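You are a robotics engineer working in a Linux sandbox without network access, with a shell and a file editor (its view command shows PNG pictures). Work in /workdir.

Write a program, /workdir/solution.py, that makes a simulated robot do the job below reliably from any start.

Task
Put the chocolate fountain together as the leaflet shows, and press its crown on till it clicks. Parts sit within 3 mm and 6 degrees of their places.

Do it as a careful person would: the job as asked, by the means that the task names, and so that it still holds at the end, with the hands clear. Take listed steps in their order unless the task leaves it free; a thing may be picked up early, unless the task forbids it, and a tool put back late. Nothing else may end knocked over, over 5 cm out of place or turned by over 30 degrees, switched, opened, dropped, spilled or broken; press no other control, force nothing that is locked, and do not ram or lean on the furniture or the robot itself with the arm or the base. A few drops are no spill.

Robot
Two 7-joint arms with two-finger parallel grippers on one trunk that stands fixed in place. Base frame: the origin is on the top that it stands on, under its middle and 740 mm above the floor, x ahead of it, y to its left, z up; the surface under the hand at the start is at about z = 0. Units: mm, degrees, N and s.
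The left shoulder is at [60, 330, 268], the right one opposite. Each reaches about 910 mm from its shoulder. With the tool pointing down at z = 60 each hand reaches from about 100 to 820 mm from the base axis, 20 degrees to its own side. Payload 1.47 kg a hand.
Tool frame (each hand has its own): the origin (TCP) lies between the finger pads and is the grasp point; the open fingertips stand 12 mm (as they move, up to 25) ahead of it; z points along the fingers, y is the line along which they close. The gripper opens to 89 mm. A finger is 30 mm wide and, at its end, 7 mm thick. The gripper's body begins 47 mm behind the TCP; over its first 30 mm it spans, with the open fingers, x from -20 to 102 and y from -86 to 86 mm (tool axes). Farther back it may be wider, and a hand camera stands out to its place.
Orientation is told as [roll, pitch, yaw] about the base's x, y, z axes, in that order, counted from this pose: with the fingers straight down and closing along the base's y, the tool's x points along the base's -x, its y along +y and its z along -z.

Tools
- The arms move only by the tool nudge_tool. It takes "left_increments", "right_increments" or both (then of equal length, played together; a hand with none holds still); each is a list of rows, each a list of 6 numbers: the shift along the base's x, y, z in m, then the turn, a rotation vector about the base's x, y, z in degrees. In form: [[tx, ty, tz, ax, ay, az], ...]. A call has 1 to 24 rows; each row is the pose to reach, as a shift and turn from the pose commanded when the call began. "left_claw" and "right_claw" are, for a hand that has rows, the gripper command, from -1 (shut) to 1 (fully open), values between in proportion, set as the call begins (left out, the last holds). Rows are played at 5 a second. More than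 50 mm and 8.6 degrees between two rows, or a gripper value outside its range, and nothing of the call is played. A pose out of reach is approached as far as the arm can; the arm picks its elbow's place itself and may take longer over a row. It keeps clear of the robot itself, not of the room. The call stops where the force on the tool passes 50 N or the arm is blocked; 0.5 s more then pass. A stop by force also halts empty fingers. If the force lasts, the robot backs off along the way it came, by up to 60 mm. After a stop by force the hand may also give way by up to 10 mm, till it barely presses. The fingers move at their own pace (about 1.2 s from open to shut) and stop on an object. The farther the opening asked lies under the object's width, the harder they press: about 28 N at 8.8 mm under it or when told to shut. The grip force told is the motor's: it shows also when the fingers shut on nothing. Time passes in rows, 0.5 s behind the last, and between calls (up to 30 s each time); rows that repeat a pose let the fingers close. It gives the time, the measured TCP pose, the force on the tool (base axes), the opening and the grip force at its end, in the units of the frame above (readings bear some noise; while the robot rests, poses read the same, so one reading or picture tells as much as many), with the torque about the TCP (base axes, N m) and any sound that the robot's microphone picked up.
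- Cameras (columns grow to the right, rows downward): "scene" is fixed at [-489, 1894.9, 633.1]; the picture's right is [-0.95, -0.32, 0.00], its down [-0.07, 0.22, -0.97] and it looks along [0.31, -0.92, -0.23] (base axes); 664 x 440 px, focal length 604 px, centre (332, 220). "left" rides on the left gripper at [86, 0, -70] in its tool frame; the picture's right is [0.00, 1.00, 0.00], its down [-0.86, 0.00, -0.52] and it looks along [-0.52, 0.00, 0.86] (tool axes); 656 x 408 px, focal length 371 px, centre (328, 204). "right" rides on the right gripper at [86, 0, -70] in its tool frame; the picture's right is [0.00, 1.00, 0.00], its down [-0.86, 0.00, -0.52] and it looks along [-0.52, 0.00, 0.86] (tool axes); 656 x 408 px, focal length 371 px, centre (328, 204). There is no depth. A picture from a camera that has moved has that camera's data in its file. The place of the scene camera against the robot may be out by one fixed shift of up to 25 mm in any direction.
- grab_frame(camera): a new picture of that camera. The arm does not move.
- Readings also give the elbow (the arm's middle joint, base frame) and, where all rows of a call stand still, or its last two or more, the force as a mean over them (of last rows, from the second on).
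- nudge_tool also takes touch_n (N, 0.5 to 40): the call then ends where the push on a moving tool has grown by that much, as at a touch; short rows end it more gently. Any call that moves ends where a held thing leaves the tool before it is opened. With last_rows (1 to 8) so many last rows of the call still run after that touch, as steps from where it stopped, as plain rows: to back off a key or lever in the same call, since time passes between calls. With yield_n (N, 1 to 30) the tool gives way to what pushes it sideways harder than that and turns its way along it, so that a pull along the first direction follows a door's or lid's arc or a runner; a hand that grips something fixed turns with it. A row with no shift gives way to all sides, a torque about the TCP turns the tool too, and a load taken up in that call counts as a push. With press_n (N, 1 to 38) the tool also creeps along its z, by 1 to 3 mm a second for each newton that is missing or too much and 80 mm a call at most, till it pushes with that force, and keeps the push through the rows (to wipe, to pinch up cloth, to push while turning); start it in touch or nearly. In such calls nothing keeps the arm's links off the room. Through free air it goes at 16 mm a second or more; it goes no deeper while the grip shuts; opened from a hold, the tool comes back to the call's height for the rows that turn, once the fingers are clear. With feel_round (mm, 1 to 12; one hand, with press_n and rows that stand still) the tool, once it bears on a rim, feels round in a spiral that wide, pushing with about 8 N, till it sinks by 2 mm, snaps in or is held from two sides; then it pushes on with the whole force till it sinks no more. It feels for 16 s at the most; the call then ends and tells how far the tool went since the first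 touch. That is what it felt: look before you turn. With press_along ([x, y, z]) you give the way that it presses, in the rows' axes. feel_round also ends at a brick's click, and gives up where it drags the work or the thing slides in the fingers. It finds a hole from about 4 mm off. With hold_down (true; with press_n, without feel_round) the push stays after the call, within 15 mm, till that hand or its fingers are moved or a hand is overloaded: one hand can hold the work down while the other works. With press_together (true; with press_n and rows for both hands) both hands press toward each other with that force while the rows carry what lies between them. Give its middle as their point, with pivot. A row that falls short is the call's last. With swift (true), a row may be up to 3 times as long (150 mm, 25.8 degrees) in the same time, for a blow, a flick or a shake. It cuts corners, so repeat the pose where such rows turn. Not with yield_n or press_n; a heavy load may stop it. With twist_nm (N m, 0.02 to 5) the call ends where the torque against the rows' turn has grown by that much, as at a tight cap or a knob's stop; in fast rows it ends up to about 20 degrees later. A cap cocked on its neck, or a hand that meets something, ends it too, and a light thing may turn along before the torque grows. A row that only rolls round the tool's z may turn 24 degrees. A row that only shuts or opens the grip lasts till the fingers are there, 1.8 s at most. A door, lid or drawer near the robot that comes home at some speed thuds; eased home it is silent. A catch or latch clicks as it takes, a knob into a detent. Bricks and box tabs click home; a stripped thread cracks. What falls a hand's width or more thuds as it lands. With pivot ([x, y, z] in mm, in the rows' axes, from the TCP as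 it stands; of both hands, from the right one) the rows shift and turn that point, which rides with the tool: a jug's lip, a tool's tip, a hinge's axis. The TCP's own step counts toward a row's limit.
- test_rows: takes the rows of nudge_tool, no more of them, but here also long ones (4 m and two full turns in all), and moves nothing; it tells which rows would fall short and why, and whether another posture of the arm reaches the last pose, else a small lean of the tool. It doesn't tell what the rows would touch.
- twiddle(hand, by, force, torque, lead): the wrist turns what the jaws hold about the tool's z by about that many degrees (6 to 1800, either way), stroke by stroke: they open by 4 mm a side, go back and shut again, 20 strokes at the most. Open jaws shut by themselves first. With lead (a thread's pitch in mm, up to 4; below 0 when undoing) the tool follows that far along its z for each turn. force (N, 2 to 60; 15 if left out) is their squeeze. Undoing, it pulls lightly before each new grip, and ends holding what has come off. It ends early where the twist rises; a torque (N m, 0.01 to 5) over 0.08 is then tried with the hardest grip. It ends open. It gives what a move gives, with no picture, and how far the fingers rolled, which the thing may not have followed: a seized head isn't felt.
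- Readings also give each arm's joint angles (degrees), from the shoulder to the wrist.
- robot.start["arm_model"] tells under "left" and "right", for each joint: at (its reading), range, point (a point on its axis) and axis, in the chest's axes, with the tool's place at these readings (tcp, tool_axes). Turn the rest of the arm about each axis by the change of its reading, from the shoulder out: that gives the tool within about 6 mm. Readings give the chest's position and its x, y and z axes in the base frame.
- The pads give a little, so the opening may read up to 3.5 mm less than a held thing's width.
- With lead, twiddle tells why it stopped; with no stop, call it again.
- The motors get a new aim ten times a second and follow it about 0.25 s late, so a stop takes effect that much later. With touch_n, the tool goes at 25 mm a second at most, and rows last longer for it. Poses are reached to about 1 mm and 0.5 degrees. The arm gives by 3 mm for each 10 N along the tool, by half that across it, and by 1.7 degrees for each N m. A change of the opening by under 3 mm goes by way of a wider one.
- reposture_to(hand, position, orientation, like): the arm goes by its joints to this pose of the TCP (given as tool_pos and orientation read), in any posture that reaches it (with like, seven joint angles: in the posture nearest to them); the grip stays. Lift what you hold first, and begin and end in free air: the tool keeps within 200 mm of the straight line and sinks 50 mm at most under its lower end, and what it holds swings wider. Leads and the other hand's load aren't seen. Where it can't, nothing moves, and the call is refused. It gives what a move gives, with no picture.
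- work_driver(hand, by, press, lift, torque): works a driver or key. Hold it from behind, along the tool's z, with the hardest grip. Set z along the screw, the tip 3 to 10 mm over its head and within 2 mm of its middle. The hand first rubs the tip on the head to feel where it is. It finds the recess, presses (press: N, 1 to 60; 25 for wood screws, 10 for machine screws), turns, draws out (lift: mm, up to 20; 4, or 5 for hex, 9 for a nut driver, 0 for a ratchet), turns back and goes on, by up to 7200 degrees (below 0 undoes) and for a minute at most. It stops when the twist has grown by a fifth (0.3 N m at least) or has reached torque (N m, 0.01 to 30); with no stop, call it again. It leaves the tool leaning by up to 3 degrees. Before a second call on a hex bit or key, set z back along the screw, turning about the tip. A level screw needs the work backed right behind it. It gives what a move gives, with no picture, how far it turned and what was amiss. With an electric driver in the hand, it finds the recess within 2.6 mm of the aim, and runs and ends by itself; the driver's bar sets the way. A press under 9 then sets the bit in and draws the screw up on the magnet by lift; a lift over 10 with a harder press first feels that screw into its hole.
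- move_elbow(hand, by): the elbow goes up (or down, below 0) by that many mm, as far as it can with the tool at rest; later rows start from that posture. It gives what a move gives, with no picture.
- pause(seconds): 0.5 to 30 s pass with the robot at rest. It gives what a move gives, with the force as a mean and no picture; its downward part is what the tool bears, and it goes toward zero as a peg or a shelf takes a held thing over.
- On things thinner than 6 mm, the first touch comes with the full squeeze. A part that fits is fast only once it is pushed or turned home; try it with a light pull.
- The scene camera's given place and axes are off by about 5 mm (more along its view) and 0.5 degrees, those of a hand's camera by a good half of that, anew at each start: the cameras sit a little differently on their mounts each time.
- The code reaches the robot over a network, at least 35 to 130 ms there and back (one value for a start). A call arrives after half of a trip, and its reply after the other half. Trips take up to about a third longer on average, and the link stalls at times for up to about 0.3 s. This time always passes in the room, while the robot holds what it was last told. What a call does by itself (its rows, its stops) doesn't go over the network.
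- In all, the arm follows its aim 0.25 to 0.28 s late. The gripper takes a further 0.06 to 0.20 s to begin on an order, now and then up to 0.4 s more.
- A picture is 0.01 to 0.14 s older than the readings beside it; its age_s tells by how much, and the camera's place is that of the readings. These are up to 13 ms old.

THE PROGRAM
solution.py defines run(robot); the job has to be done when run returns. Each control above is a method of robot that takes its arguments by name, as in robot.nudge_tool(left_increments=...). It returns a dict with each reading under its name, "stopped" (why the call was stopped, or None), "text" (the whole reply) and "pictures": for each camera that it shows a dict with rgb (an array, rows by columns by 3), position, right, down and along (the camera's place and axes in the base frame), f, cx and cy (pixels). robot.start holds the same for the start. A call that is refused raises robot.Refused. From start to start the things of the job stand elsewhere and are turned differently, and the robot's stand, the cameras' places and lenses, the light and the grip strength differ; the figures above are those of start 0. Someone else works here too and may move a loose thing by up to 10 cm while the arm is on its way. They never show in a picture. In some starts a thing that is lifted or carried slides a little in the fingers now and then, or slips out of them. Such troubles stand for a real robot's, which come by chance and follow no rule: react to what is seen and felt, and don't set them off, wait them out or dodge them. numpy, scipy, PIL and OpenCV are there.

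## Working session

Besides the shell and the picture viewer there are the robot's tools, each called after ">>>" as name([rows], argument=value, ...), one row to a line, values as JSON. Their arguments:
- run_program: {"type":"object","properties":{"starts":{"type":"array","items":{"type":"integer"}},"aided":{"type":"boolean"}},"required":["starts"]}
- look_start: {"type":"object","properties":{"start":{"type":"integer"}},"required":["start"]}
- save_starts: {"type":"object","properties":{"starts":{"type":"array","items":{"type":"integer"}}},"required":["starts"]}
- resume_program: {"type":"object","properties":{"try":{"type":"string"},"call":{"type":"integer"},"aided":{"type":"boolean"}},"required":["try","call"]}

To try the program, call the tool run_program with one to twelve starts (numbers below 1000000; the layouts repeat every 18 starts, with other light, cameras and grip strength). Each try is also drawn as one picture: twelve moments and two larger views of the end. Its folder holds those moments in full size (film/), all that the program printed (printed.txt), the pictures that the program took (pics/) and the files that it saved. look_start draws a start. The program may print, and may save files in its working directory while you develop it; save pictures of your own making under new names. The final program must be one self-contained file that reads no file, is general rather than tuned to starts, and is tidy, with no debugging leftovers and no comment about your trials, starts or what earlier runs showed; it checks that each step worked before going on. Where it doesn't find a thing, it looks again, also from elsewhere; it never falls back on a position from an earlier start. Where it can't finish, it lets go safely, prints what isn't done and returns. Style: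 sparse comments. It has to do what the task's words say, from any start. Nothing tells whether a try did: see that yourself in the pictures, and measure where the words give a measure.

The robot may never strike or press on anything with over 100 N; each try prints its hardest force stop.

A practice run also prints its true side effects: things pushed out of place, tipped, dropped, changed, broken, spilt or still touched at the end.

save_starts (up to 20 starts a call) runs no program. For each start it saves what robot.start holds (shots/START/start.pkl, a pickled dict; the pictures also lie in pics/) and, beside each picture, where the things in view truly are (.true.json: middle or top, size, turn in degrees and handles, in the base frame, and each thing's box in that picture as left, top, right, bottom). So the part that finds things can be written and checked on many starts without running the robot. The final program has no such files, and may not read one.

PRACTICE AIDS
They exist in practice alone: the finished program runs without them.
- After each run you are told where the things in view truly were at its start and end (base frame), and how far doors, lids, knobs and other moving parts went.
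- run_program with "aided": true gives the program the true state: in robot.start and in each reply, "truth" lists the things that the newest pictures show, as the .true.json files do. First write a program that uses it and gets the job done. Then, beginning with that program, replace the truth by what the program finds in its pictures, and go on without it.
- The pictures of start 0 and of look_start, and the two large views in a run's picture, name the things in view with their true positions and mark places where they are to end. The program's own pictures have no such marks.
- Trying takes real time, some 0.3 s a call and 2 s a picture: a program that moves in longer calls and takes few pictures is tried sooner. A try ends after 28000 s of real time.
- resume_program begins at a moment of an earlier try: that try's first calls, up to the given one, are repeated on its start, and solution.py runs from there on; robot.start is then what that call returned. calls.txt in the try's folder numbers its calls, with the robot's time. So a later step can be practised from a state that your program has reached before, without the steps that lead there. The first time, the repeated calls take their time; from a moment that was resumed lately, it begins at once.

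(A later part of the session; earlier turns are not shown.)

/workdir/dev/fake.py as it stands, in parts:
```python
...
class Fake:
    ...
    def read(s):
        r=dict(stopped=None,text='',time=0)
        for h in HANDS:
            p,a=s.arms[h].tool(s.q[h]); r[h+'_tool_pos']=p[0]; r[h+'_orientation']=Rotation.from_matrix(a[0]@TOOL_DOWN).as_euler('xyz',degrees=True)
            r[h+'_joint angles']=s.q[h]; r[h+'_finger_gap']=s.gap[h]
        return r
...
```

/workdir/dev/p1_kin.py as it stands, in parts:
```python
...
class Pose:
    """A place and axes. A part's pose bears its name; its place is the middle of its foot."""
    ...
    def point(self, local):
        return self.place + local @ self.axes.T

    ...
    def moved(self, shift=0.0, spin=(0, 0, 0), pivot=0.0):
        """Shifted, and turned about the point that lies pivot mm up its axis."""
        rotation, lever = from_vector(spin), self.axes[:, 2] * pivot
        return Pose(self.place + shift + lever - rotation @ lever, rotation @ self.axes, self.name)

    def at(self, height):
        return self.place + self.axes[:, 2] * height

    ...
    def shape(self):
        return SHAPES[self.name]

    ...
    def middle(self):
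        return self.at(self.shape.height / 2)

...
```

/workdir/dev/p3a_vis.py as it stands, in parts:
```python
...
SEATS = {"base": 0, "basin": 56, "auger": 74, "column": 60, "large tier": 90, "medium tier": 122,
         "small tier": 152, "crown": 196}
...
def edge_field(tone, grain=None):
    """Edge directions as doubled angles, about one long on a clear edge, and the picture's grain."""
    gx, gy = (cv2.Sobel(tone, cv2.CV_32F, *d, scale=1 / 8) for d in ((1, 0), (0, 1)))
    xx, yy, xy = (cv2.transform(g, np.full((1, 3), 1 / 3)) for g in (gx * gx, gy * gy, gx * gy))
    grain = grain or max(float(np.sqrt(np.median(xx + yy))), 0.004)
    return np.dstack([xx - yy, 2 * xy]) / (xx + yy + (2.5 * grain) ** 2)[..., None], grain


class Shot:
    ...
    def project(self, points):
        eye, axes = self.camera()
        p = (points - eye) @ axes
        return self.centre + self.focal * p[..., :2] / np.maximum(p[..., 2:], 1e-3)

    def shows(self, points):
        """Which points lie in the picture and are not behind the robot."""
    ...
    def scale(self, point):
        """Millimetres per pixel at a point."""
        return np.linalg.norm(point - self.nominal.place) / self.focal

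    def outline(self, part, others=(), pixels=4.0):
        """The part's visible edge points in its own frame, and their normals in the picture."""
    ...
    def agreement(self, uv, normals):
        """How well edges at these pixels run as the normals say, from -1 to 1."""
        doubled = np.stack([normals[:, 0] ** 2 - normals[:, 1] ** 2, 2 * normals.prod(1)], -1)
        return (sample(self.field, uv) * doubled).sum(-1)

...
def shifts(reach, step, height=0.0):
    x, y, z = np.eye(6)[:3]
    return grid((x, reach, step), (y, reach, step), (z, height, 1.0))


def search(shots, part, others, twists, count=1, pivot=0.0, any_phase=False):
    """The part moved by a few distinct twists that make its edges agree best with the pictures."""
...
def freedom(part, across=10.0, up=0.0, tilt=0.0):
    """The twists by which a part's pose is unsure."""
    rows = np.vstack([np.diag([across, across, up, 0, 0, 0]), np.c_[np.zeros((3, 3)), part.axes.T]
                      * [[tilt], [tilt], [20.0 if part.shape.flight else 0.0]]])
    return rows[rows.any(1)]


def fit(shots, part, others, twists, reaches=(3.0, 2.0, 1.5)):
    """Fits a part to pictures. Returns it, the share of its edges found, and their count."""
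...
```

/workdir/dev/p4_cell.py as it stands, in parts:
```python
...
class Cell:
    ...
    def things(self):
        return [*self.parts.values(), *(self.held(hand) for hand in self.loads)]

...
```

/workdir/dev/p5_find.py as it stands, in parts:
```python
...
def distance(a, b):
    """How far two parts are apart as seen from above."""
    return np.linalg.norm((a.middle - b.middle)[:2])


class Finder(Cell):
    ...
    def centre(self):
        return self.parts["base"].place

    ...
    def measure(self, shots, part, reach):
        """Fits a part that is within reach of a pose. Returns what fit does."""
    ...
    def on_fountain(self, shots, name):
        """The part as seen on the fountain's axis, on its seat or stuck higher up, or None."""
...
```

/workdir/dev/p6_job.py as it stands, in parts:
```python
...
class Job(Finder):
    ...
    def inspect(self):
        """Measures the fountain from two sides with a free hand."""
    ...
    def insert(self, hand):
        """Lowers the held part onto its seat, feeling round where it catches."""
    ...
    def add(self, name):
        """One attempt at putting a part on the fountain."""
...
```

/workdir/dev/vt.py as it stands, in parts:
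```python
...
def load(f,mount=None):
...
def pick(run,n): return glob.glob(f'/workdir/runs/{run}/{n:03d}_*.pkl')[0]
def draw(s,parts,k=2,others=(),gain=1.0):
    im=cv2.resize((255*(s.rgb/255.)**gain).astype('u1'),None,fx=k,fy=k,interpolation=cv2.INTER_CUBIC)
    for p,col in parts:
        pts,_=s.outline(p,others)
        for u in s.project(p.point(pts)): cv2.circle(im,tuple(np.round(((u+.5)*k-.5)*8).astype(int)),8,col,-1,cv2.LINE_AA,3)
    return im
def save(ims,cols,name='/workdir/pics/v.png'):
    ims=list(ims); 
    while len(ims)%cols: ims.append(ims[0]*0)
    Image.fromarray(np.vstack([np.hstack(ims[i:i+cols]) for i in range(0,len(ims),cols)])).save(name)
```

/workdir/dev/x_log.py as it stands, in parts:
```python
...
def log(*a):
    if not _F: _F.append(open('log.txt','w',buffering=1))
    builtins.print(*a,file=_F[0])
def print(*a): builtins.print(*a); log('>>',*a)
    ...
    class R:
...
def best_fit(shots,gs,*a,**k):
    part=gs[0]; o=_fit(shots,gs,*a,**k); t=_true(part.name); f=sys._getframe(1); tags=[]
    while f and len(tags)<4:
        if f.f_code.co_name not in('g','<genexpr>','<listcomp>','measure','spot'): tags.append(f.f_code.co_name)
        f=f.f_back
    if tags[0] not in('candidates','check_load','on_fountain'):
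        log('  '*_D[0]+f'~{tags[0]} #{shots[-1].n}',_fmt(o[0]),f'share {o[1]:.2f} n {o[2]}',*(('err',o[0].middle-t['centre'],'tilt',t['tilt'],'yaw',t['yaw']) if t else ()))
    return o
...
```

```bash
cd /workdir && grep -n -E 'add\(|~sight|~load|Trying|inspect|~insp' runs/019_start111/log.txt | sed -n '/add(large/,$p' | cut -c1-150 | head -70
```

```text
174:[188] add(large tier)
192:    ~load #43 large tier[403.1, -220.0, 4.7]t0.5 share 0.72 n 434 err [-0.   0.1  0.7] tilt 0 yaw 90.0
201:      ~load #44 large tier[340.2, 15.2, 245.3]t0.1 share 0.63 n 434 err [0.2 0.1 0.3] tilt 1 yaw 120.0
202:      ~sight #44 column[339.8, 15.8, 60.0]t0.0 share 0.48 n 167 err [-0.2 -0.2  0. ] tilt 0 yaw -9.0
212:[233] add(medium tier)
228:    ~load #51 medium tier[276.7, -316.7, 4.2]t0.2 share 0.76 n 357 err [-0.2 -0.7  0.2] tilt 0 yaw 90.0
235:      ~load #52 medium tier[339.7, 15.8, 244.8]t0.1 share 0.69 n 356 err [-0.3 -0.2  0.8] tilt 0 yaw 180.0
236:      ~sight #52 column[340.3, 15.9, 60.0]t0.0 share 0.48 n 135 err [ 0.3 -0.1  0. ] tilt 0 yaw -10.0
245:[269] add(small tier)
262:    ~load #59 small tier[266.3, -195.1, 4.4]t0.2 share 0.74 n 413 err [ 0.4 -0.1  0.4] tilt 0 yaw 90.0
269:      ~load #60 small tier[340.1, 16.4, 245.4]t0.2 share 0.76 n 410 err [0.2 0.4 0.4] tilt 0 yaw 150.0
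270:      ~sight #60 column[342.2, 12.4, 60.0]t0.0 share 0.42 n 99 err [ 2.2 -3.6  0. ] tilt 0 yaw -10.0
272:      ~load #61 small tier[342.0, 12.2, 235.3]t0.2 share 0.77 n 413 err [-0.1  0.1  0.3] tilt 0 yaw 150.0
273:      ~sight #61 column[343.0, 14.5, 60.0]t0.0 share 0.43 n 107 err [ 3.  -1.5  0. ] tilt 0 yaw -10.0
275:      ~load #62 small tier[343.9, 14.6, 235.2]t0.3 share 0.75 n 413 err [-0.2 -0.5  1.2] tilt 0 yaw 150.0
276:      ~sight #62 column[339.3, 12.4, 60.0]t0.0 share 0.38 n 127 err [-0.7 -3.6  0. ] tilt 0 yaw -10.0
278:      ~load #63 small tier[340.0, 12.9, 234.7]t0.2 share 0.78 n 412 err [ 0.1 -0.   0.7] tilt 0 yaw 150.0
279:      ~sight #63 column[343.0, 14.2, 60.0]t0.0 share 0.42 n 125 err [ 3.  -1.8  0. ] tilt 0 yaw -10.0
281:      ~load #64 small tier[341.7, 13.7, 234.6]t0.2 share 0.76 n 412 err [-0.2 -0.2  0.6] tilt 0 yaw 150.0
282:      ~sight #64 column[342.3, 12.7, 60.0]t0.0 share 0.39 n 107 err [ 2.3 -3.3  0. ] tilt 0 yaw -10.0
303:      ~load #65 small tier[342.4, 12.8, 235.5]t1.7 share 0.78 n 411 err [-0.1  0.5  0.5] tilt 2 yaw 150.0
304:      ~sight #65 column[339.0, 12.8, 60.0]t0.0 share 0.36 n 122 err [-1.  -3.2  0. ] tilt 0 yaw -10.0
306:      ~load #66 small tier[338.4, 12.8, 234.3]t0.2 share 0.78 n 410 err [-0.5 -0.2  0.3] tilt 0 yaw 150.0
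307:      ~sight #66 column[338.7, 12.4, 60.0]t0.0 share 0.44 n 118 err [-1.3 -3.6  0. ] tilt 0 yaw -10.0
328:      ~load #67 small tier[338.7, 11.4, 235.1]t0.1 share 0.77 n 408 err [-0.3 -0.6  0.1] tilt 0 yaw 150.0
329:      ~sight #67 column[340.3, 18.7, 60.0]t0.0 share 0.41 n 142 err [0.3 2.7 0. ] tilt 0 yaw -10.0
331:      ~load #68 small tier[340.4, 18.0, 235.6]t0.2 share 0.76 n 410 err [-0.7 -0.1  0.6] tilt 0 yaw 150.0
332:      ~sight #68 column[341.0, 11.7, 60.0]t0.0 share 0.39 n 136 err [ 1.  -4.3  0. ] tilt 0 yaw -10.0
334:      ~load #69 small tier[340.3, 12.5, 234.0]t0.4 share 0.77 n 412 err [0.4 0.5 1. ] tilt 0 yaw 150.0
335:      ~sight #69 column[340.1, 19.2, 60.0]t0.0 share 0.39 n 147 err [0.1 3.2 0. ] tilt 0 yaw -10.0
337:      ~load #70 small tier[341.2, 19.8, 235.8]t0.3 share 0.75 n 407 err [0.2 0.7 0.8] tilt 0 yaw 150.0
338:      ~sight #70 column[336.7, 14.2, 60.0]t0.0 share 0.38 n 132 err [-3.3 -1.8  0. ] tilt 0 yaw -10.0
340:      ~load #71 small tier[337.0, 14.3, 235.0]t0.1 share 0.79 n 412 err [-0.1  0.3  1. ] tilt 0 yaw 150.0
341:      ~sight #71 column[338.8, 12.5, 60.0]t0.0 share 0.50 n 116 err [-1.2 -3.5  0. ] tilt 0 yaw -10.0
343:>> Trying again: the small tier cannot be lined up.
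347:[361] add(small tier)
352:      ~load #72 small tier[338.9, 12.8, 245.0]t0.3 share 0.76 n 407 err [-0.2  0.7  1. ] tilt 0 yaw 150.0
353:      ~sight #72 column[336.9, 16.4, 60.0]t0.0 share 0.39 n 131 err [-3.1  0.4  0. ] tilt 0 yaw -10.0
355:      ~load #73 small tier[336.0, 15.6, 234.6]t0.4 share 0.80 n 410 err [ 0.1 -0.4  0.6] tilt 0 yaw 150.0
356:      ~sight #73 column[338.6, 12.9, 60.0]t0.0 share 0.47 n 119 err [-1.4 -3.1  0. ] tilt 0 yaw -10.0
358:      ~load #74 small tier[339.4, 13.4, 235.7]t0.4 share 0.77 n 409 err [ 0.4 -0.5  0.7] tilt 0 yaw 150.0
359:      ~sight #74 column[340.5, 12.5, 60.0]t0.0 share 0.42 n 106 err [ 0.5 -3.5  0. ] tilt 0 yaw -10.0
380:      ~load #75 small tier[340.7, 12.1, 235.3]t1.2 share 0.76 n 408 err [-0.1 -0.2  0.3] tilt 1 yaw 150.0
381:      ~sight #75 column[341.5, 12.6, 60.0]t0.0 share 0.42 n 110 err [ 1.5 -3.4  0. ] tilt 0 yaw -10.0
402:      ~load #76 small tier[340.3, 12.2, 235.3]t2.7 share 0.72 n 390 err [0.  0.7 0.3] tilt 3 yaw 150.0
403:      ~sight #76 column[341.2, 18.7, 60.0]t0.0 share 0.41 n 144 err [1.2 2.7 0. ] tilt 0 yaw -10.0
405:      ~load #77 small tier[341.5, 18.8, 235.1]t0.5 share 0.73 n 390 err [0.4 0.7 1.1] tilt 1 yaw 150.0
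406:      ~sight #77 column[339.3, 19.2, 60.0]t0.0 share 0.45 n 107 err [-0.7  3.2  0. ] tilt 0 yaw -10.0
408:      ~load #78 small tier[339.1, 19.0, 234.7]t0.2 share 0.73 n 389 err [0.1 0.  0.7] tilt 1 yaw 150.0
409:      ~sight #78 column[340.7, 16.8, 60.0]t0.0 share 0.48 n 115 err [0.7 0.8 0. ] tilt 0 yaw -10.0
411:      ~load #79 small tier[341.1, 16.9, 234.5]t0.3 share 0.71 n 390 err [-0.  -0.1  0.5] tilt 0 yaw 150.0
412:      ~sight #79 column[337.4, 17.5, 60.0]t0.0 share 0.47 n 102 err [-2.6  1.5  0. ] tilt 0 yaw -10.0
414:      ~load #80 small tier[337.7, 16.7, 235.4]t0.2 share 0.73 n 389 err [-0.3 -0.3  0.4] tilt 1 yaw 150.0
415:      ~sight #80 column[340.1, 16.3, 60.0]t0.0 share 0.49 n 118 err [0.1 0.3 0. ] tilt 0 yaw -10.0
417:>> Trying again: the small tier cannot be lined up.
421:[425] add(small tier)
426:      ~load #81 small tier[340.0, 15.9, 244.7]t0.2 share 0.74 n 388 err [ 0.1 -0.1  0.7] tilt 1 yaw 150.0
427:      ~sight #81 column[337.7, 13.4, 60.0]t0.0 share 0.45 n 122 err [-2.3 -2.6  0. ] tilt 0 yaw -10.0
429:      ~load #82 small tier[337.6, 13.6, 235.8]t0.2 share 0.72 n 388 err [-0.5  0.6  0.8] tilt 0 yaw 150.0
430:      ~sight #82 column[339.9, 16.3, 60.0]t0.0 share 0.49 n 127 err [-0.1  0.3  0. ] tilt 0 yaw -10.0
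432:      ~load #83 small tier[339.9, 16.6, 234.1]t0.2 share 0.72 n 390 err [0.  0.6 1.1] tilt 1 yaw 150.0
433:      ~sight #83 column[340.2, 16.2, 60.0]t0.0 share 0.45 n 115 err [0.2 0.2 0. ] tilt 0 yaw -10.0
442:[442] add(crown)
458:    ~load #90 crown[336.3, -461.1, 1.3]t0.8 share 0.64 n 145 err [ 0.2 -0.3  1.3] tilt 0 yaw -164.0
465:      ~load #91 crown[341.6, 15.1, 255.0]t0.9 share 0.69 n 145 err [ 0.6 -0.7  1. ] tilt 1 yaw -90.0
466:      ~sight #91 column[340.7, 16.6, 60.0]t0.0 share 0.51 n 83 err [0.7 0.6 0. ] tilt 0 yaw -10.0
```

```bash
cd /workdir && cat > dev/w1.py <<'E'
exec(open('/workdir/dev/vt.py').read())
ims=[]
for n in (44,52,60,61,91):
    s=load(pick('019_start111',n)); oth=list(s.things.values())
    im=draw(s,[(s.truth['column'],(0,255,0))],k=2,others=oth)
    ims.append(im[:700,336:976])
ims.insert(3,cv2.resize(load(pick('019_start111',60)).rgb,None,fx=2,fy=2)[:700,336:976])
save([cv2.resize(i,None,fx=.75,fy=.75,interpolation=cv2.INTER_AREA) for i in ims],3)
E
python dev/w1.py
```

```text
(no output)
```

View /workdir/pics/v.png

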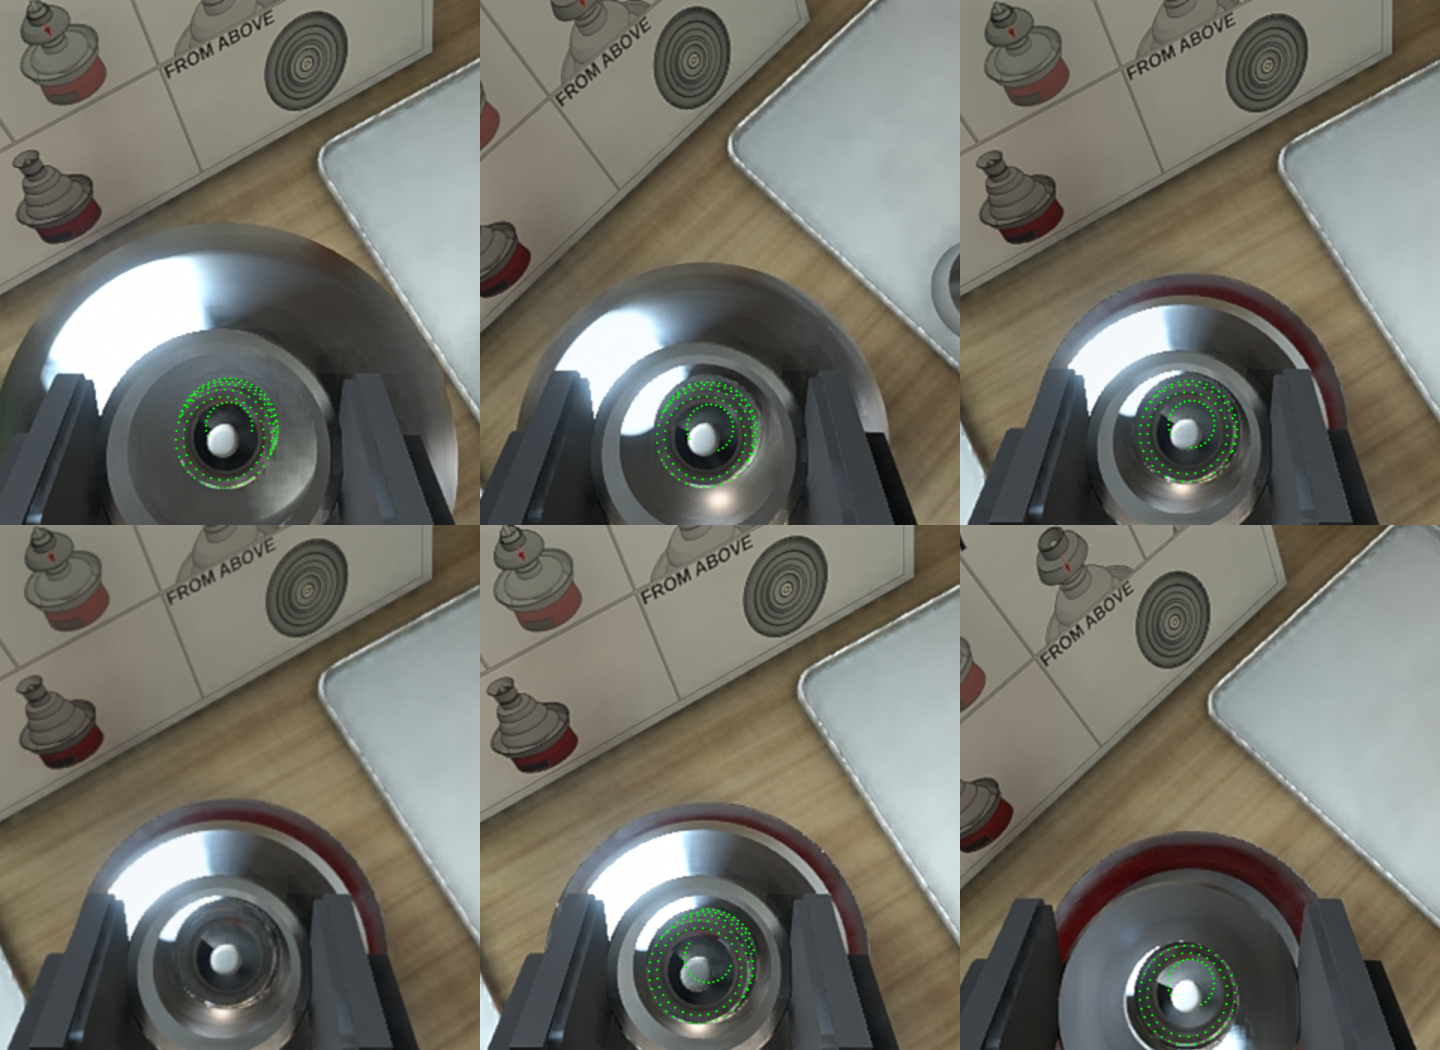

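```bash
cd /workdir && cat > dev/w2.py <<'E'
exec(open('/workdir/dev/vt.py').read())
import os
rng=np.random.default_rng(0); R=[]
for run in sorted(glob.glob('runs/01[89]_*')):
    seen=set()
    L=open(run+'/log.txt').read(); m=re.findall(r'~inspect.*err (\[.*?\])',L)
    out=[]
    for f in sorted(glob.glob(run+'/*_aim.pkl')):
        d=pickle.load(open(f,'rb'))
        if 'column' not in d['stack'] or d['held'][0] in seen: continue
        seen.add(d['held'][0]); s=load(f); oth=list(s.things.values())
        t=s.truth['column']; prior=Pose((*(t.place[:2]+rng.normal(0,.6,2)),60),None,'column')
        c,sh,n=fit([s],prior,oth,freedom(prior,across=1.0),(2,1.5))
        a0=Pose((*prior.place[:2],74),None,'auger')
        g=search([s],a0,oth,shifts(14,.7),1,any_phase=True)
        a,sa,na=best_fit([s],g,oth,tilt=0)
        R.append([*(c.place-t.place)[:2],sh,n,*(a.place-t.place)[:2],sa,na])
        out.append(f"{d['held'][0][0]}: {np.linalg.norm(R[-1][:2]):.1f} {sh:.2f}| {np.linalg.norm(R[-1][4:6]):.1f} {sa:.2f} {na}")
    print(run[5:],m[:1],'  '.join(out))
E
python dev/w2.py
```

```text
018_start0 ['[-0.2  0.   0. ]'] 
018_start1 ['[-0.2 -0.2  0. ]'] l: 0.4 0.46| 0.6 0.82 95  m: 0.1 0.51| 0.9 0.74 91  s: 0.3 0.42| 0.6 0.61 79  c: 1.4 0.38| 0.5 0.60 95
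018_start11 ['[-0.2 -0.9  0. ]'] l: 0.3 0.46| 1.7 0.70 96  m: 0.3 0.54| 1.5 0.62 75  s: 1.7 0.31| 1.3 0.70 65  c: 0.2 0.50| 1.2 0.60 104
018_start12 ['[-0.1 -0.2  0. ]'] l: 0.6 0.43| 1.1 0.73 86  m: 0.6 0.42| 1.4 0.71 90  s: 0.8 0.50| 0.1 0.78 72  c: 0.6 0.59| 0.2 0.46 82
018_start14 ['[ 0.2 -0.5  0. ]'] l: 0.1 0.47| 0.7 0.79 72  m: 0.3 0.54| 1.0 0.73 69  s: 0.8 0.47| 0.8 0.72 39  c: 0.7 0.50| 1.2 0.59 67
018_start15 ['[-0.4  0.1  0. ]'] l: 0.4 0.51| 1.6 0.79 90  m: 0.5 0.53| 1.8 0.72 43  s: 0.2 0.53| 1.2 0.58 43  c: 1.1 0.59| 2.3 0.70 38
018_start2 ['[0.3 0.1 0. ]'] l: 1.9 0.36| 0.5 0.57 98  m: 0.4 0.42| 0.5 0.50 89  s: 0.1 0.48| 0.2 0.49 85  c: 1.9 0.33| 1.2 0.54 111
018_start3 ['[-0.5  0.4  0. ]'] l: 1.0 0.34| 1.4 0.81 78  m: 1.0 0.50| 1.8 0.76 76  s: 0.3 0.37| 1.3 0.63 67  c: 0.5 0.34| 1.3 0.51 88
019_start0 ['[-0.2  0.2  0. ]'] l: 0.4 0.44| 1.3 0.67 76  m: 0.6 0.44| 1.4 0.73 71  s: 0.6 0.41| 1.4 0.50 70  c: 1.2 0.29| 1.3 0.54 100
019_start105 ['[ 0.6 -0.1  0. ]'] l: 0.5 0.39| 1.0 0.82 70  m: 1.0 0.47| 1.2 0.79 69  s: 1.5 0.27| 7.8 0.29 71  c: 0.2 0.57| 0.6 0.57 84
019_start111 ['[-0.2  0.2  0. ]'] l: 0.3 0.46| 0.4 0.64 91  m: 0.6 0.46| 0.4 0.61 75  s: 0.5 0.35| 0.0 0.58 68  c: 0.7 0.44| 0.8 0.61 80
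019_start115 ['[ 1.4 -1.3  0. ]'] l: 1.2 0.53| 0.5 0.75 66  m: 1.1 0.42| 1.4 0.74 64  s: 1.1 0.30| 0.9 0.70 38
019_start118 [] 
019_start12 ['[-0.5 -0.2  0. ]'] 
019_start16 ['[-0.5  0.3  0. ]'] l: 0.2 0.50| 0.3 0.79 70  m: 0.4 0.47| 0.4 0.68 72  s: 0.4 0.49| 0.5 0.52 70  c: 0.7 0.45| 0.6 0.55 76
019_start17 ['[-0.1 -0.1  0. ]'] l: 0.2 0.58| 0.4 0.82 66  m: 0.8 0.49| 0.8 0.84 38  s: 1.0 0.34| 1.1 0.70 40  c: 0.7 0.51| 1.3 0.53 75
```

```bash
cd /workdir && cat > dev/w3.py <<'E'
exec(open('/workdir/dev/vt.py').read())
for run in sorted(glob.glob('runs/01[89]_*')):
    out=[]
    for f in sorted(glob.glob(run+'/*_add.pkl')):
        s=load(f); name=list(SEATS)[len(s.d['stack'])]
        c=Job.__new__(Job); c.parts=dict(s.things); c.loads={}; c.stack=s.d['stack']
        p=c.on_fountain([s],name)
        if p is None: out.append(name[:3]+' none'); continue
        b=s.truth['base'].place[:2]; t=s.truth[name].place[:2]
        out.append(f"{name[:3]}/{s.hand[0]} {np.linalg.norm(c.centre()[:2]-t):.1f}>{np.linalg.norm(p.at(p.shape.height)[:2]-t):.1f},{np.linalg.norm(p.middle[:2]-t):.1f}")
    print(run[5:],' | '.join(out))
E
python dev/w3.py
```

```text
018_start0 bas/l 0.2>0.8,0.8 | aug/l 0.8>2.3,2.1 | col none
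018_start1 bas/l 0.8>0.6,0.6 | aug/l 0.4>2.0,1.8 | col/l 0.7>0.9,1.6 | lar/r 0.7>2.1,1.3 | med/r 1.3>0.8,0.7 | sma/r 0.4>0.5,0.4 | cro/r 1.6>0.3,0.4
018_start11 bas/l 0.2>0.2,0.3 | aug/l 1.0>1.3,1.3 | col/l 0.9>0.5,0.3 | lar/r 1.5>0.4,0.2 | med/r 0.4>0.3,0.4 | sma/r 0.3>0.4,0.5 | cro/l 1.0>0.6,0.6
018_start12 bas/l 0.2>1.4,1.3 | aug/r 0.3>0.9,0.9 | col/l 2.5>0.8,0.6 | lar/r 1.2>0.8,0.7 | med/r 0.7>0.8,0.6 | sma/r 0.6>0.7,0.5 | cro/l 2.1>0.5,0.1
018_start14 bas/l 0.5>0.8,0.6 | aug/l 1.3>0.9,0.8 | col/l 0.6>0.4,0.6 | lar/r 0.4>0.3,0.3 | med/r 0.3>0.5,0.5 | sma/l 0.9>0.6,0.6 | cro/r 0.7>0.7,0.4
018_start15 bas/l 1.4>1.0,1.0 | aug/r 0.1>1.6,1.3 | col/l 3.5>0.3,0.6 | lar/r 0.5>1.3,1.3 | med/r 0.1>1.2,1.2 | sma/r 0.2>0.8,0.6 | cro/l 1.1>0.6,0.7
018_start2 bas/l 0.3>0.3,0.7 | aug/l 0.7>0.9,0.8 | col/l 0.7>0.6,0.7 | lar/r 0.9>0.6,0.6 | med/r 0.2>0.4,0.3 | sma/r 0.1>0.7,0.8 | cro/r 0.4>0.3,0.0
018_start3 bas/l 0.8>0.7,0.7 | aug/l 0.3>1.2,1.0 | col/l 1.3>0.3,0.5 | lar/r 0.6>0.8,0.6 | med/r 0.5>0.2,0.2 | sma/r 1.2>1.1,0.9 | cro/r 0.8>0.5,0.6
019_start0 bas/l 1.2>0.5,0.6 | aug/l 0.8>0.8,0.7 | col/l 1.2>0.8,0.3 | lar/r 0.5>0.4,0.4 | med/r 0.5>0.3,0.3 | sma/l 1.0>0.5,0.6 | cro/r 0.5>0.3,0.2
019_start105 bas/l 0.4>1.2,1.0 | aug/r 0.6>0.4,0.6 | col/l 0.7>0.5,0.8 | lar/r 1.7>0.3,0.4 | med/r 1.2>0.6,0.6 | sma/r 0.2>0.6,0.7 | cro/l 0.2>1.0,0.7
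019_start111 bas/l 1.1>0.6,0.7 | aug/l 1.0>0.6,0.5 | col/l 0.8>0.8,1.0 | lar/r 1.3>1.1,1.0 | med/r 1.3>0.9,0.8 | sma/r 0.9>0.8,0.7 | cro/r 0.9>0.5,0.7
019_start115 bas/l 1.9>1.2,1.3 | aug/l 1.2>0.6,0.8 | col/l 1.5>1.2,2.2 | lar/r 1.6>2.9,2.9 | med/r 0.6>1.9,2.2 | sma/r 1.4>1.0,1.1
019_start118 
019_start12 bas/l 0.5>1.7,1.6 | aug/r 0.9>0.4,0.3
019_start16 bas/l 1.7>0.9,0.9 | aug/l 0.7>0.7,0.7 | col/r 0.3>0.3,0.4 | lar/r 0.3>0.4,0.5 | med/r 1.2>0.4,0.5 | sma/r 1.2>0.5,0.4 | cro/r 0.3>0.9,0.9
019_start17 bas/r 0.2>1.0,0.8 | aug/l 0.5>0.6,0.3 | col/l 0.3>0.9,0.9 | lar/r 1.0>0.7,0.6 | med/r 0.5>0.7,0.7 | sma/r 0.4>0.1,0.2 | cro/r 0.3>0.5,0.5
```

```bash
cd /workdir && cat > dev/w4.py <<'E'
exec(open('/workdir/dev/vt.py').read())
rng=np.random.default_rng(0); R=[]
def local(s):
    gx, gy = (cv2.Sobel(s.tone, cv2.CV_32F, *d, scale=1 / 8) for d in ((1, 0), (0, 1)))
    xx, yy, xy = (cv2.transform(g, np.full((1, 3), 1 / 3)) for g in (gx * gx, gy * gy, gx * gy))
    e=xx+yy; loc=np.exp(cv2.GaussianBlur(np.log(e+1e-6),None,14))
    loc=np.minimum(np.maximum(loc,0.0015**2),s.grain**2)
    return np.dstack([xx - yy, 2 * xy]) / (e + 6.25*loc)[..., None]
def sal(s,p,oth):
    pts,nn=s.outline(p,oth)
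    if len(pts)<12: return 0
    T=shifts(20,2.0)[:,:3]
    a=s.agreement(s.project(p.point(pts)+T[:,None]),nn).mean(1); d=np.linalg.norm(T,axis=1)
    return (a[d==0][0]-a[d>3].mean())/a[d>3].std()
runs=sorted(glob.glob('runs/01[89]_*'))[int(sys.argv[1])::2]
for run in runs:
    done=set()
    for f in sorted(glob.glob(run+'/*_confirm.pkl')+glob.glob(run+'/*_watch.pkl')):
        s=load(f); c=Job.__new__(Job); c.parts=dict(s.things); c.loads={}; c.stack=s.d['stack']
        f0=s.field; f1=local(s)
        for name in ('auger','column','crown','small tier'):
            if name in c.stack or name in s.d['held'] or name not in s.truth or s.raw[name]['tilt']>1: continue
            t=s.truth[name]; uv=s.project(t.middle)
            if not(s.shows(t.middle[None])[0] and s.scale(t.middle)<0.95 and abs(uv[0]-328)<150): continue
            if sum(n==name for n,_ in done)>=3: continue
            done.add((name,f))
            trials=[(1,t)]
            while len(trials)<3:
                p=t.moved((*rng.uniform(-130,130,2),0))
                if distance(p,t)>45 and s.shows(p.middle[None])[0]: trials.append((0,p))
            for true,p in trials:
                row=[true,name,f]
                for fld in (f0,f1):
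                    s.field=fld; q,sh,n=c.measure([s],p,10); row+=[sh,n,sal(s,q,c.things()),distance(q,t)]
                R.append(row)
pickle.dump(R,open(f'/tmp/w4_{sys.argv[1]}.pkl','wb'))
E
(OMP_NUM_THREADS=1 python dev/w4.py 0 & OMP_NUM_THREADS=1 python dev/w4.py 1; wait); cat > dev/w5.py <<'E'
import pickle,numpy as np
np.set_printoptions(precision=2,suppress=True,linewidth=200)
R=sum((pickle.load(open(f'/tmp/w4_{i}.pkl','rb')) for i in (0,1)),[])
for name in ('auger','column','crown','small tier'):
  for true in (1,0):
    A=np.array([r[3:] for r in R if r[0]==true and r[1]==name and r[4]>30]); P=(0,5,50) if true else (50,95,100)
    print(name,true,len(A),'share',np.percentile(A[:,0],P),'z',np.percentile(A[:,2],P),'| local share',np.percentile(A[:,4],P),'z',np.percentile(A[:,6],P), *(('err',np.percentile(A[:,3],(50,95,100)),np.percentile(A[:,7],(50,95,100))) if true else ()))
E
python dev/w5.py
```

```text
auger 1 46 share [0.3 0.4 0.5] z [3.71 4.49 6.01] | local share [0.3 0.4 0.5] z [3.71 4.49 6.02] err [1.14 2.8  5.71] [1.14 2.8  5.71]
auger 0 92 share [0.09 0.18 0.26] z [1.79 3.28 4.24] | local share [0.09 0.18 0.27] z [1.84 3.2  4.19]
column 1 47 share [0.53 0.54 0.64] z [3.03 3.47 4.7 ] | local share [0.53 0.54 0.64] z [3.03 3.47 4.7 ] err [1.28 3.12 3.4 ] [1.28 3.12 3.4 ]
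column 0 94 share [0.11 0.23 0.3 ] z [1.92 3.12 3.77] | local share [0.11 0.23 0.3 ] z [1.91 3.14 3.74]
crown 1 40 share [0.57 0.61 0.72] z [6.5  6.73 9.76] | local share [0.57 0.61 0.72] z [6.57 6.75 9.77] err [0.51 2.63 3.22] [0.51 2.63 3.22]
crown 0 79 share [0.1  0.17 0.33] z [2.27 3.66 4.2 ] | local share [0.1  0.17 0.33] z [2.25 3.72 4.13]
small tier 1 39 share [0.57 0.6  0.76] z [ 7.23  8.29 10.21] | local share [0.57 0.6  0.76] z [ 7.26  8.34 10.23] err [0.18 1.52 1.91] [0.18 1.52 1.91]
small tier 0 78 share [0.07 0.12 0.16] z [1.59 2.69 3.07] | local share [0.07 0.12 0.16] z [1.77 2.75 3.31]
```

```bash
cd /workdir && cat > dev/w6.py <<'E'
exec(open('/workdir/dev/vt.py').read())
print([round(load(f).grain,4) for f in sorted(glob.glob('runs/01[89]_*/00[12]_*.pkl'))])
ims=[]
for n in (2,3,5,6,7,13):
    s=load(pick('019_start118',n)); c=Job.__new__(Job); c.parts=dict(s.things); c.loads={}; c.stack=s.d['stack']
    t=s.truth['auger']; o=[]
    for g in (s.grain,0.002):
        s.field,_=edge_field(s.tone,g); q,sh,k=c.measure([s],t,10); o+=[round(sh,2),k,round(distance(q,t),1)]
    print(n,s.grain,round(s.scale(t.middle),2),o)
    u=s.project(t.middle).astype(int)*4
    for parts in ([],[(q,(0,255,0))]):
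        im=np.pad(draw(s,parts,k=4,gain=2.5),((300,300),(300,300),(0,0))); ims.append(im[u[1]+300-230:u[1]+300+230,u[0]+300-115:u[0]+300+115])
save(ims,6)
E
python dev/w6.py
```

```text
[0.0124, 0.0112, 0.0107, 0.011, 0.0113, 0.0108, 0.0098, 0.012, 0.0119, 0.0108, 0.0095, 0.0115, 0.0107, 0.0106, 0.0113, 0.0102, 0.0125, 0.0112, 0.0098, 0.012, 0.0117, 0.0109, 0.0118, 0.0106, 0.0114, 0.0102, 0.0098, 0.0119, 0.0115, 0.0108, 0.0116, 0.0099]
2 0.01023204904049635 1.08 [np.float64(0.38), 92, np.float64(2.5), np.float64(0.48), 95, np.float64(0.8)]
3 0.010188261047005653 1.01 [np.float64(0.34), 106, np.float64(1.6), np.float64(0.51), 113, np.float64(1.9)]
5 0.010926173068583012 1.01 [np.float64(0.33), 148, np.float64(2.1), np.float64(0.45), 150, np.float64(2.0)]
6 0.009396862238645554 0.86 [np.float64(0.3), 147, np.float64(1.8), np.float64(0.43), 146, np.float64(1.8)]
7 0.009356957860291004 1.1 [np.float64(0.36), 105, np.float64(2.7), np.float64(0.44), 110, np.float64(1.0)]
13 0.010320323519408703 1.3 [np.float64(0.39), 117, np.float64(6.5), np.float64(0.51), 113, np.float64(5.3)]
```

View /workdir/pics/v.png

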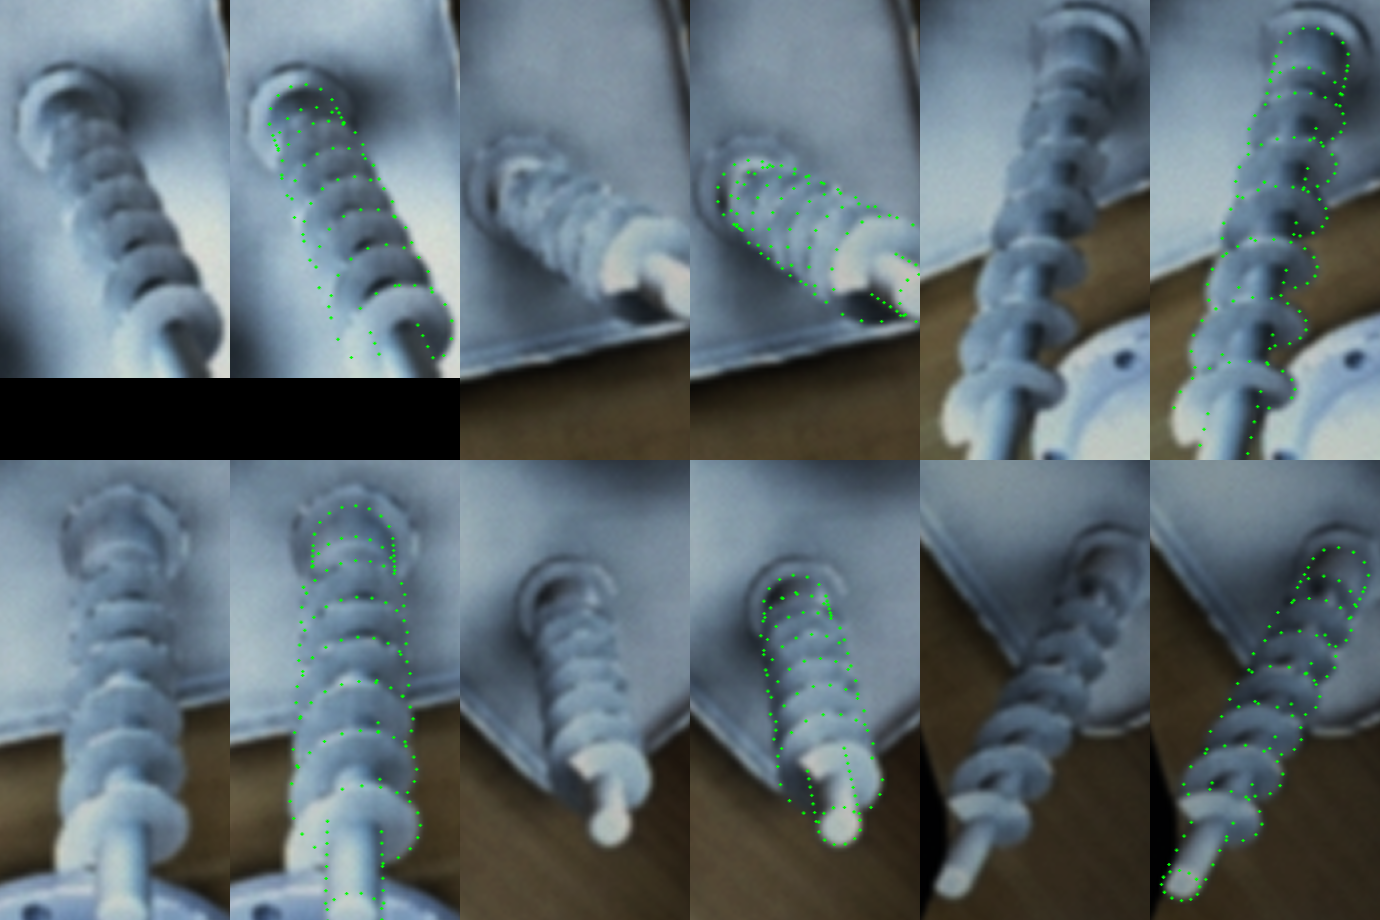

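```bash
cd /workdir && sed -i 's/f1=local(s)/f1=edge_field(s.tone,s.grain\/2.2)[0]/' dev/w4.py && (OMP_NUM_THREADS=1 python dev/w4.py 0 & OMP_NUM_THREADS=1 python dev/w4.py 1; wait); python dev/w5.py | sed 's/ z \[[^]]*\]//g'
```

```text
auger 1 46 share [0.3 0.4 0.5] | local share [0.4  0.47 0.56] err [1.14 2.8  5.71] [1.19 2.75 5.62]
auger 0 92 share [0.09 0.18 0.26] | local share [0.14 0.22 0.29]
column 1 47 share [0.53 0.54 0.64] | local share [0.56 0.57 0.66] err [1.28 3.12 3.4 ] [1.22 3.11 3.44]
column 0 94 share [0.11 0.23 0.3 ] | local share [0.16 0.28 0.37]
crown 1 40 share [0.57 0.61 0.72] | local share [0.63 0.66 0.77] err [0.51 2.63 3.22] [0.5  2.61 3.16]
crown 0 79 share [0.1  0.17 0.33] | local share [0.17 0.23 0.39]
small tier 1 39 share [0.57 0.6  0.76] | local share [0.62 0.65 0.8 ] err [0.18 1.52 1.91] [0.18 1.5  1.9 ]
small tier 0 78 share [0.07 0.12 0.16] | local share [0.12 0.17 0.18]
```

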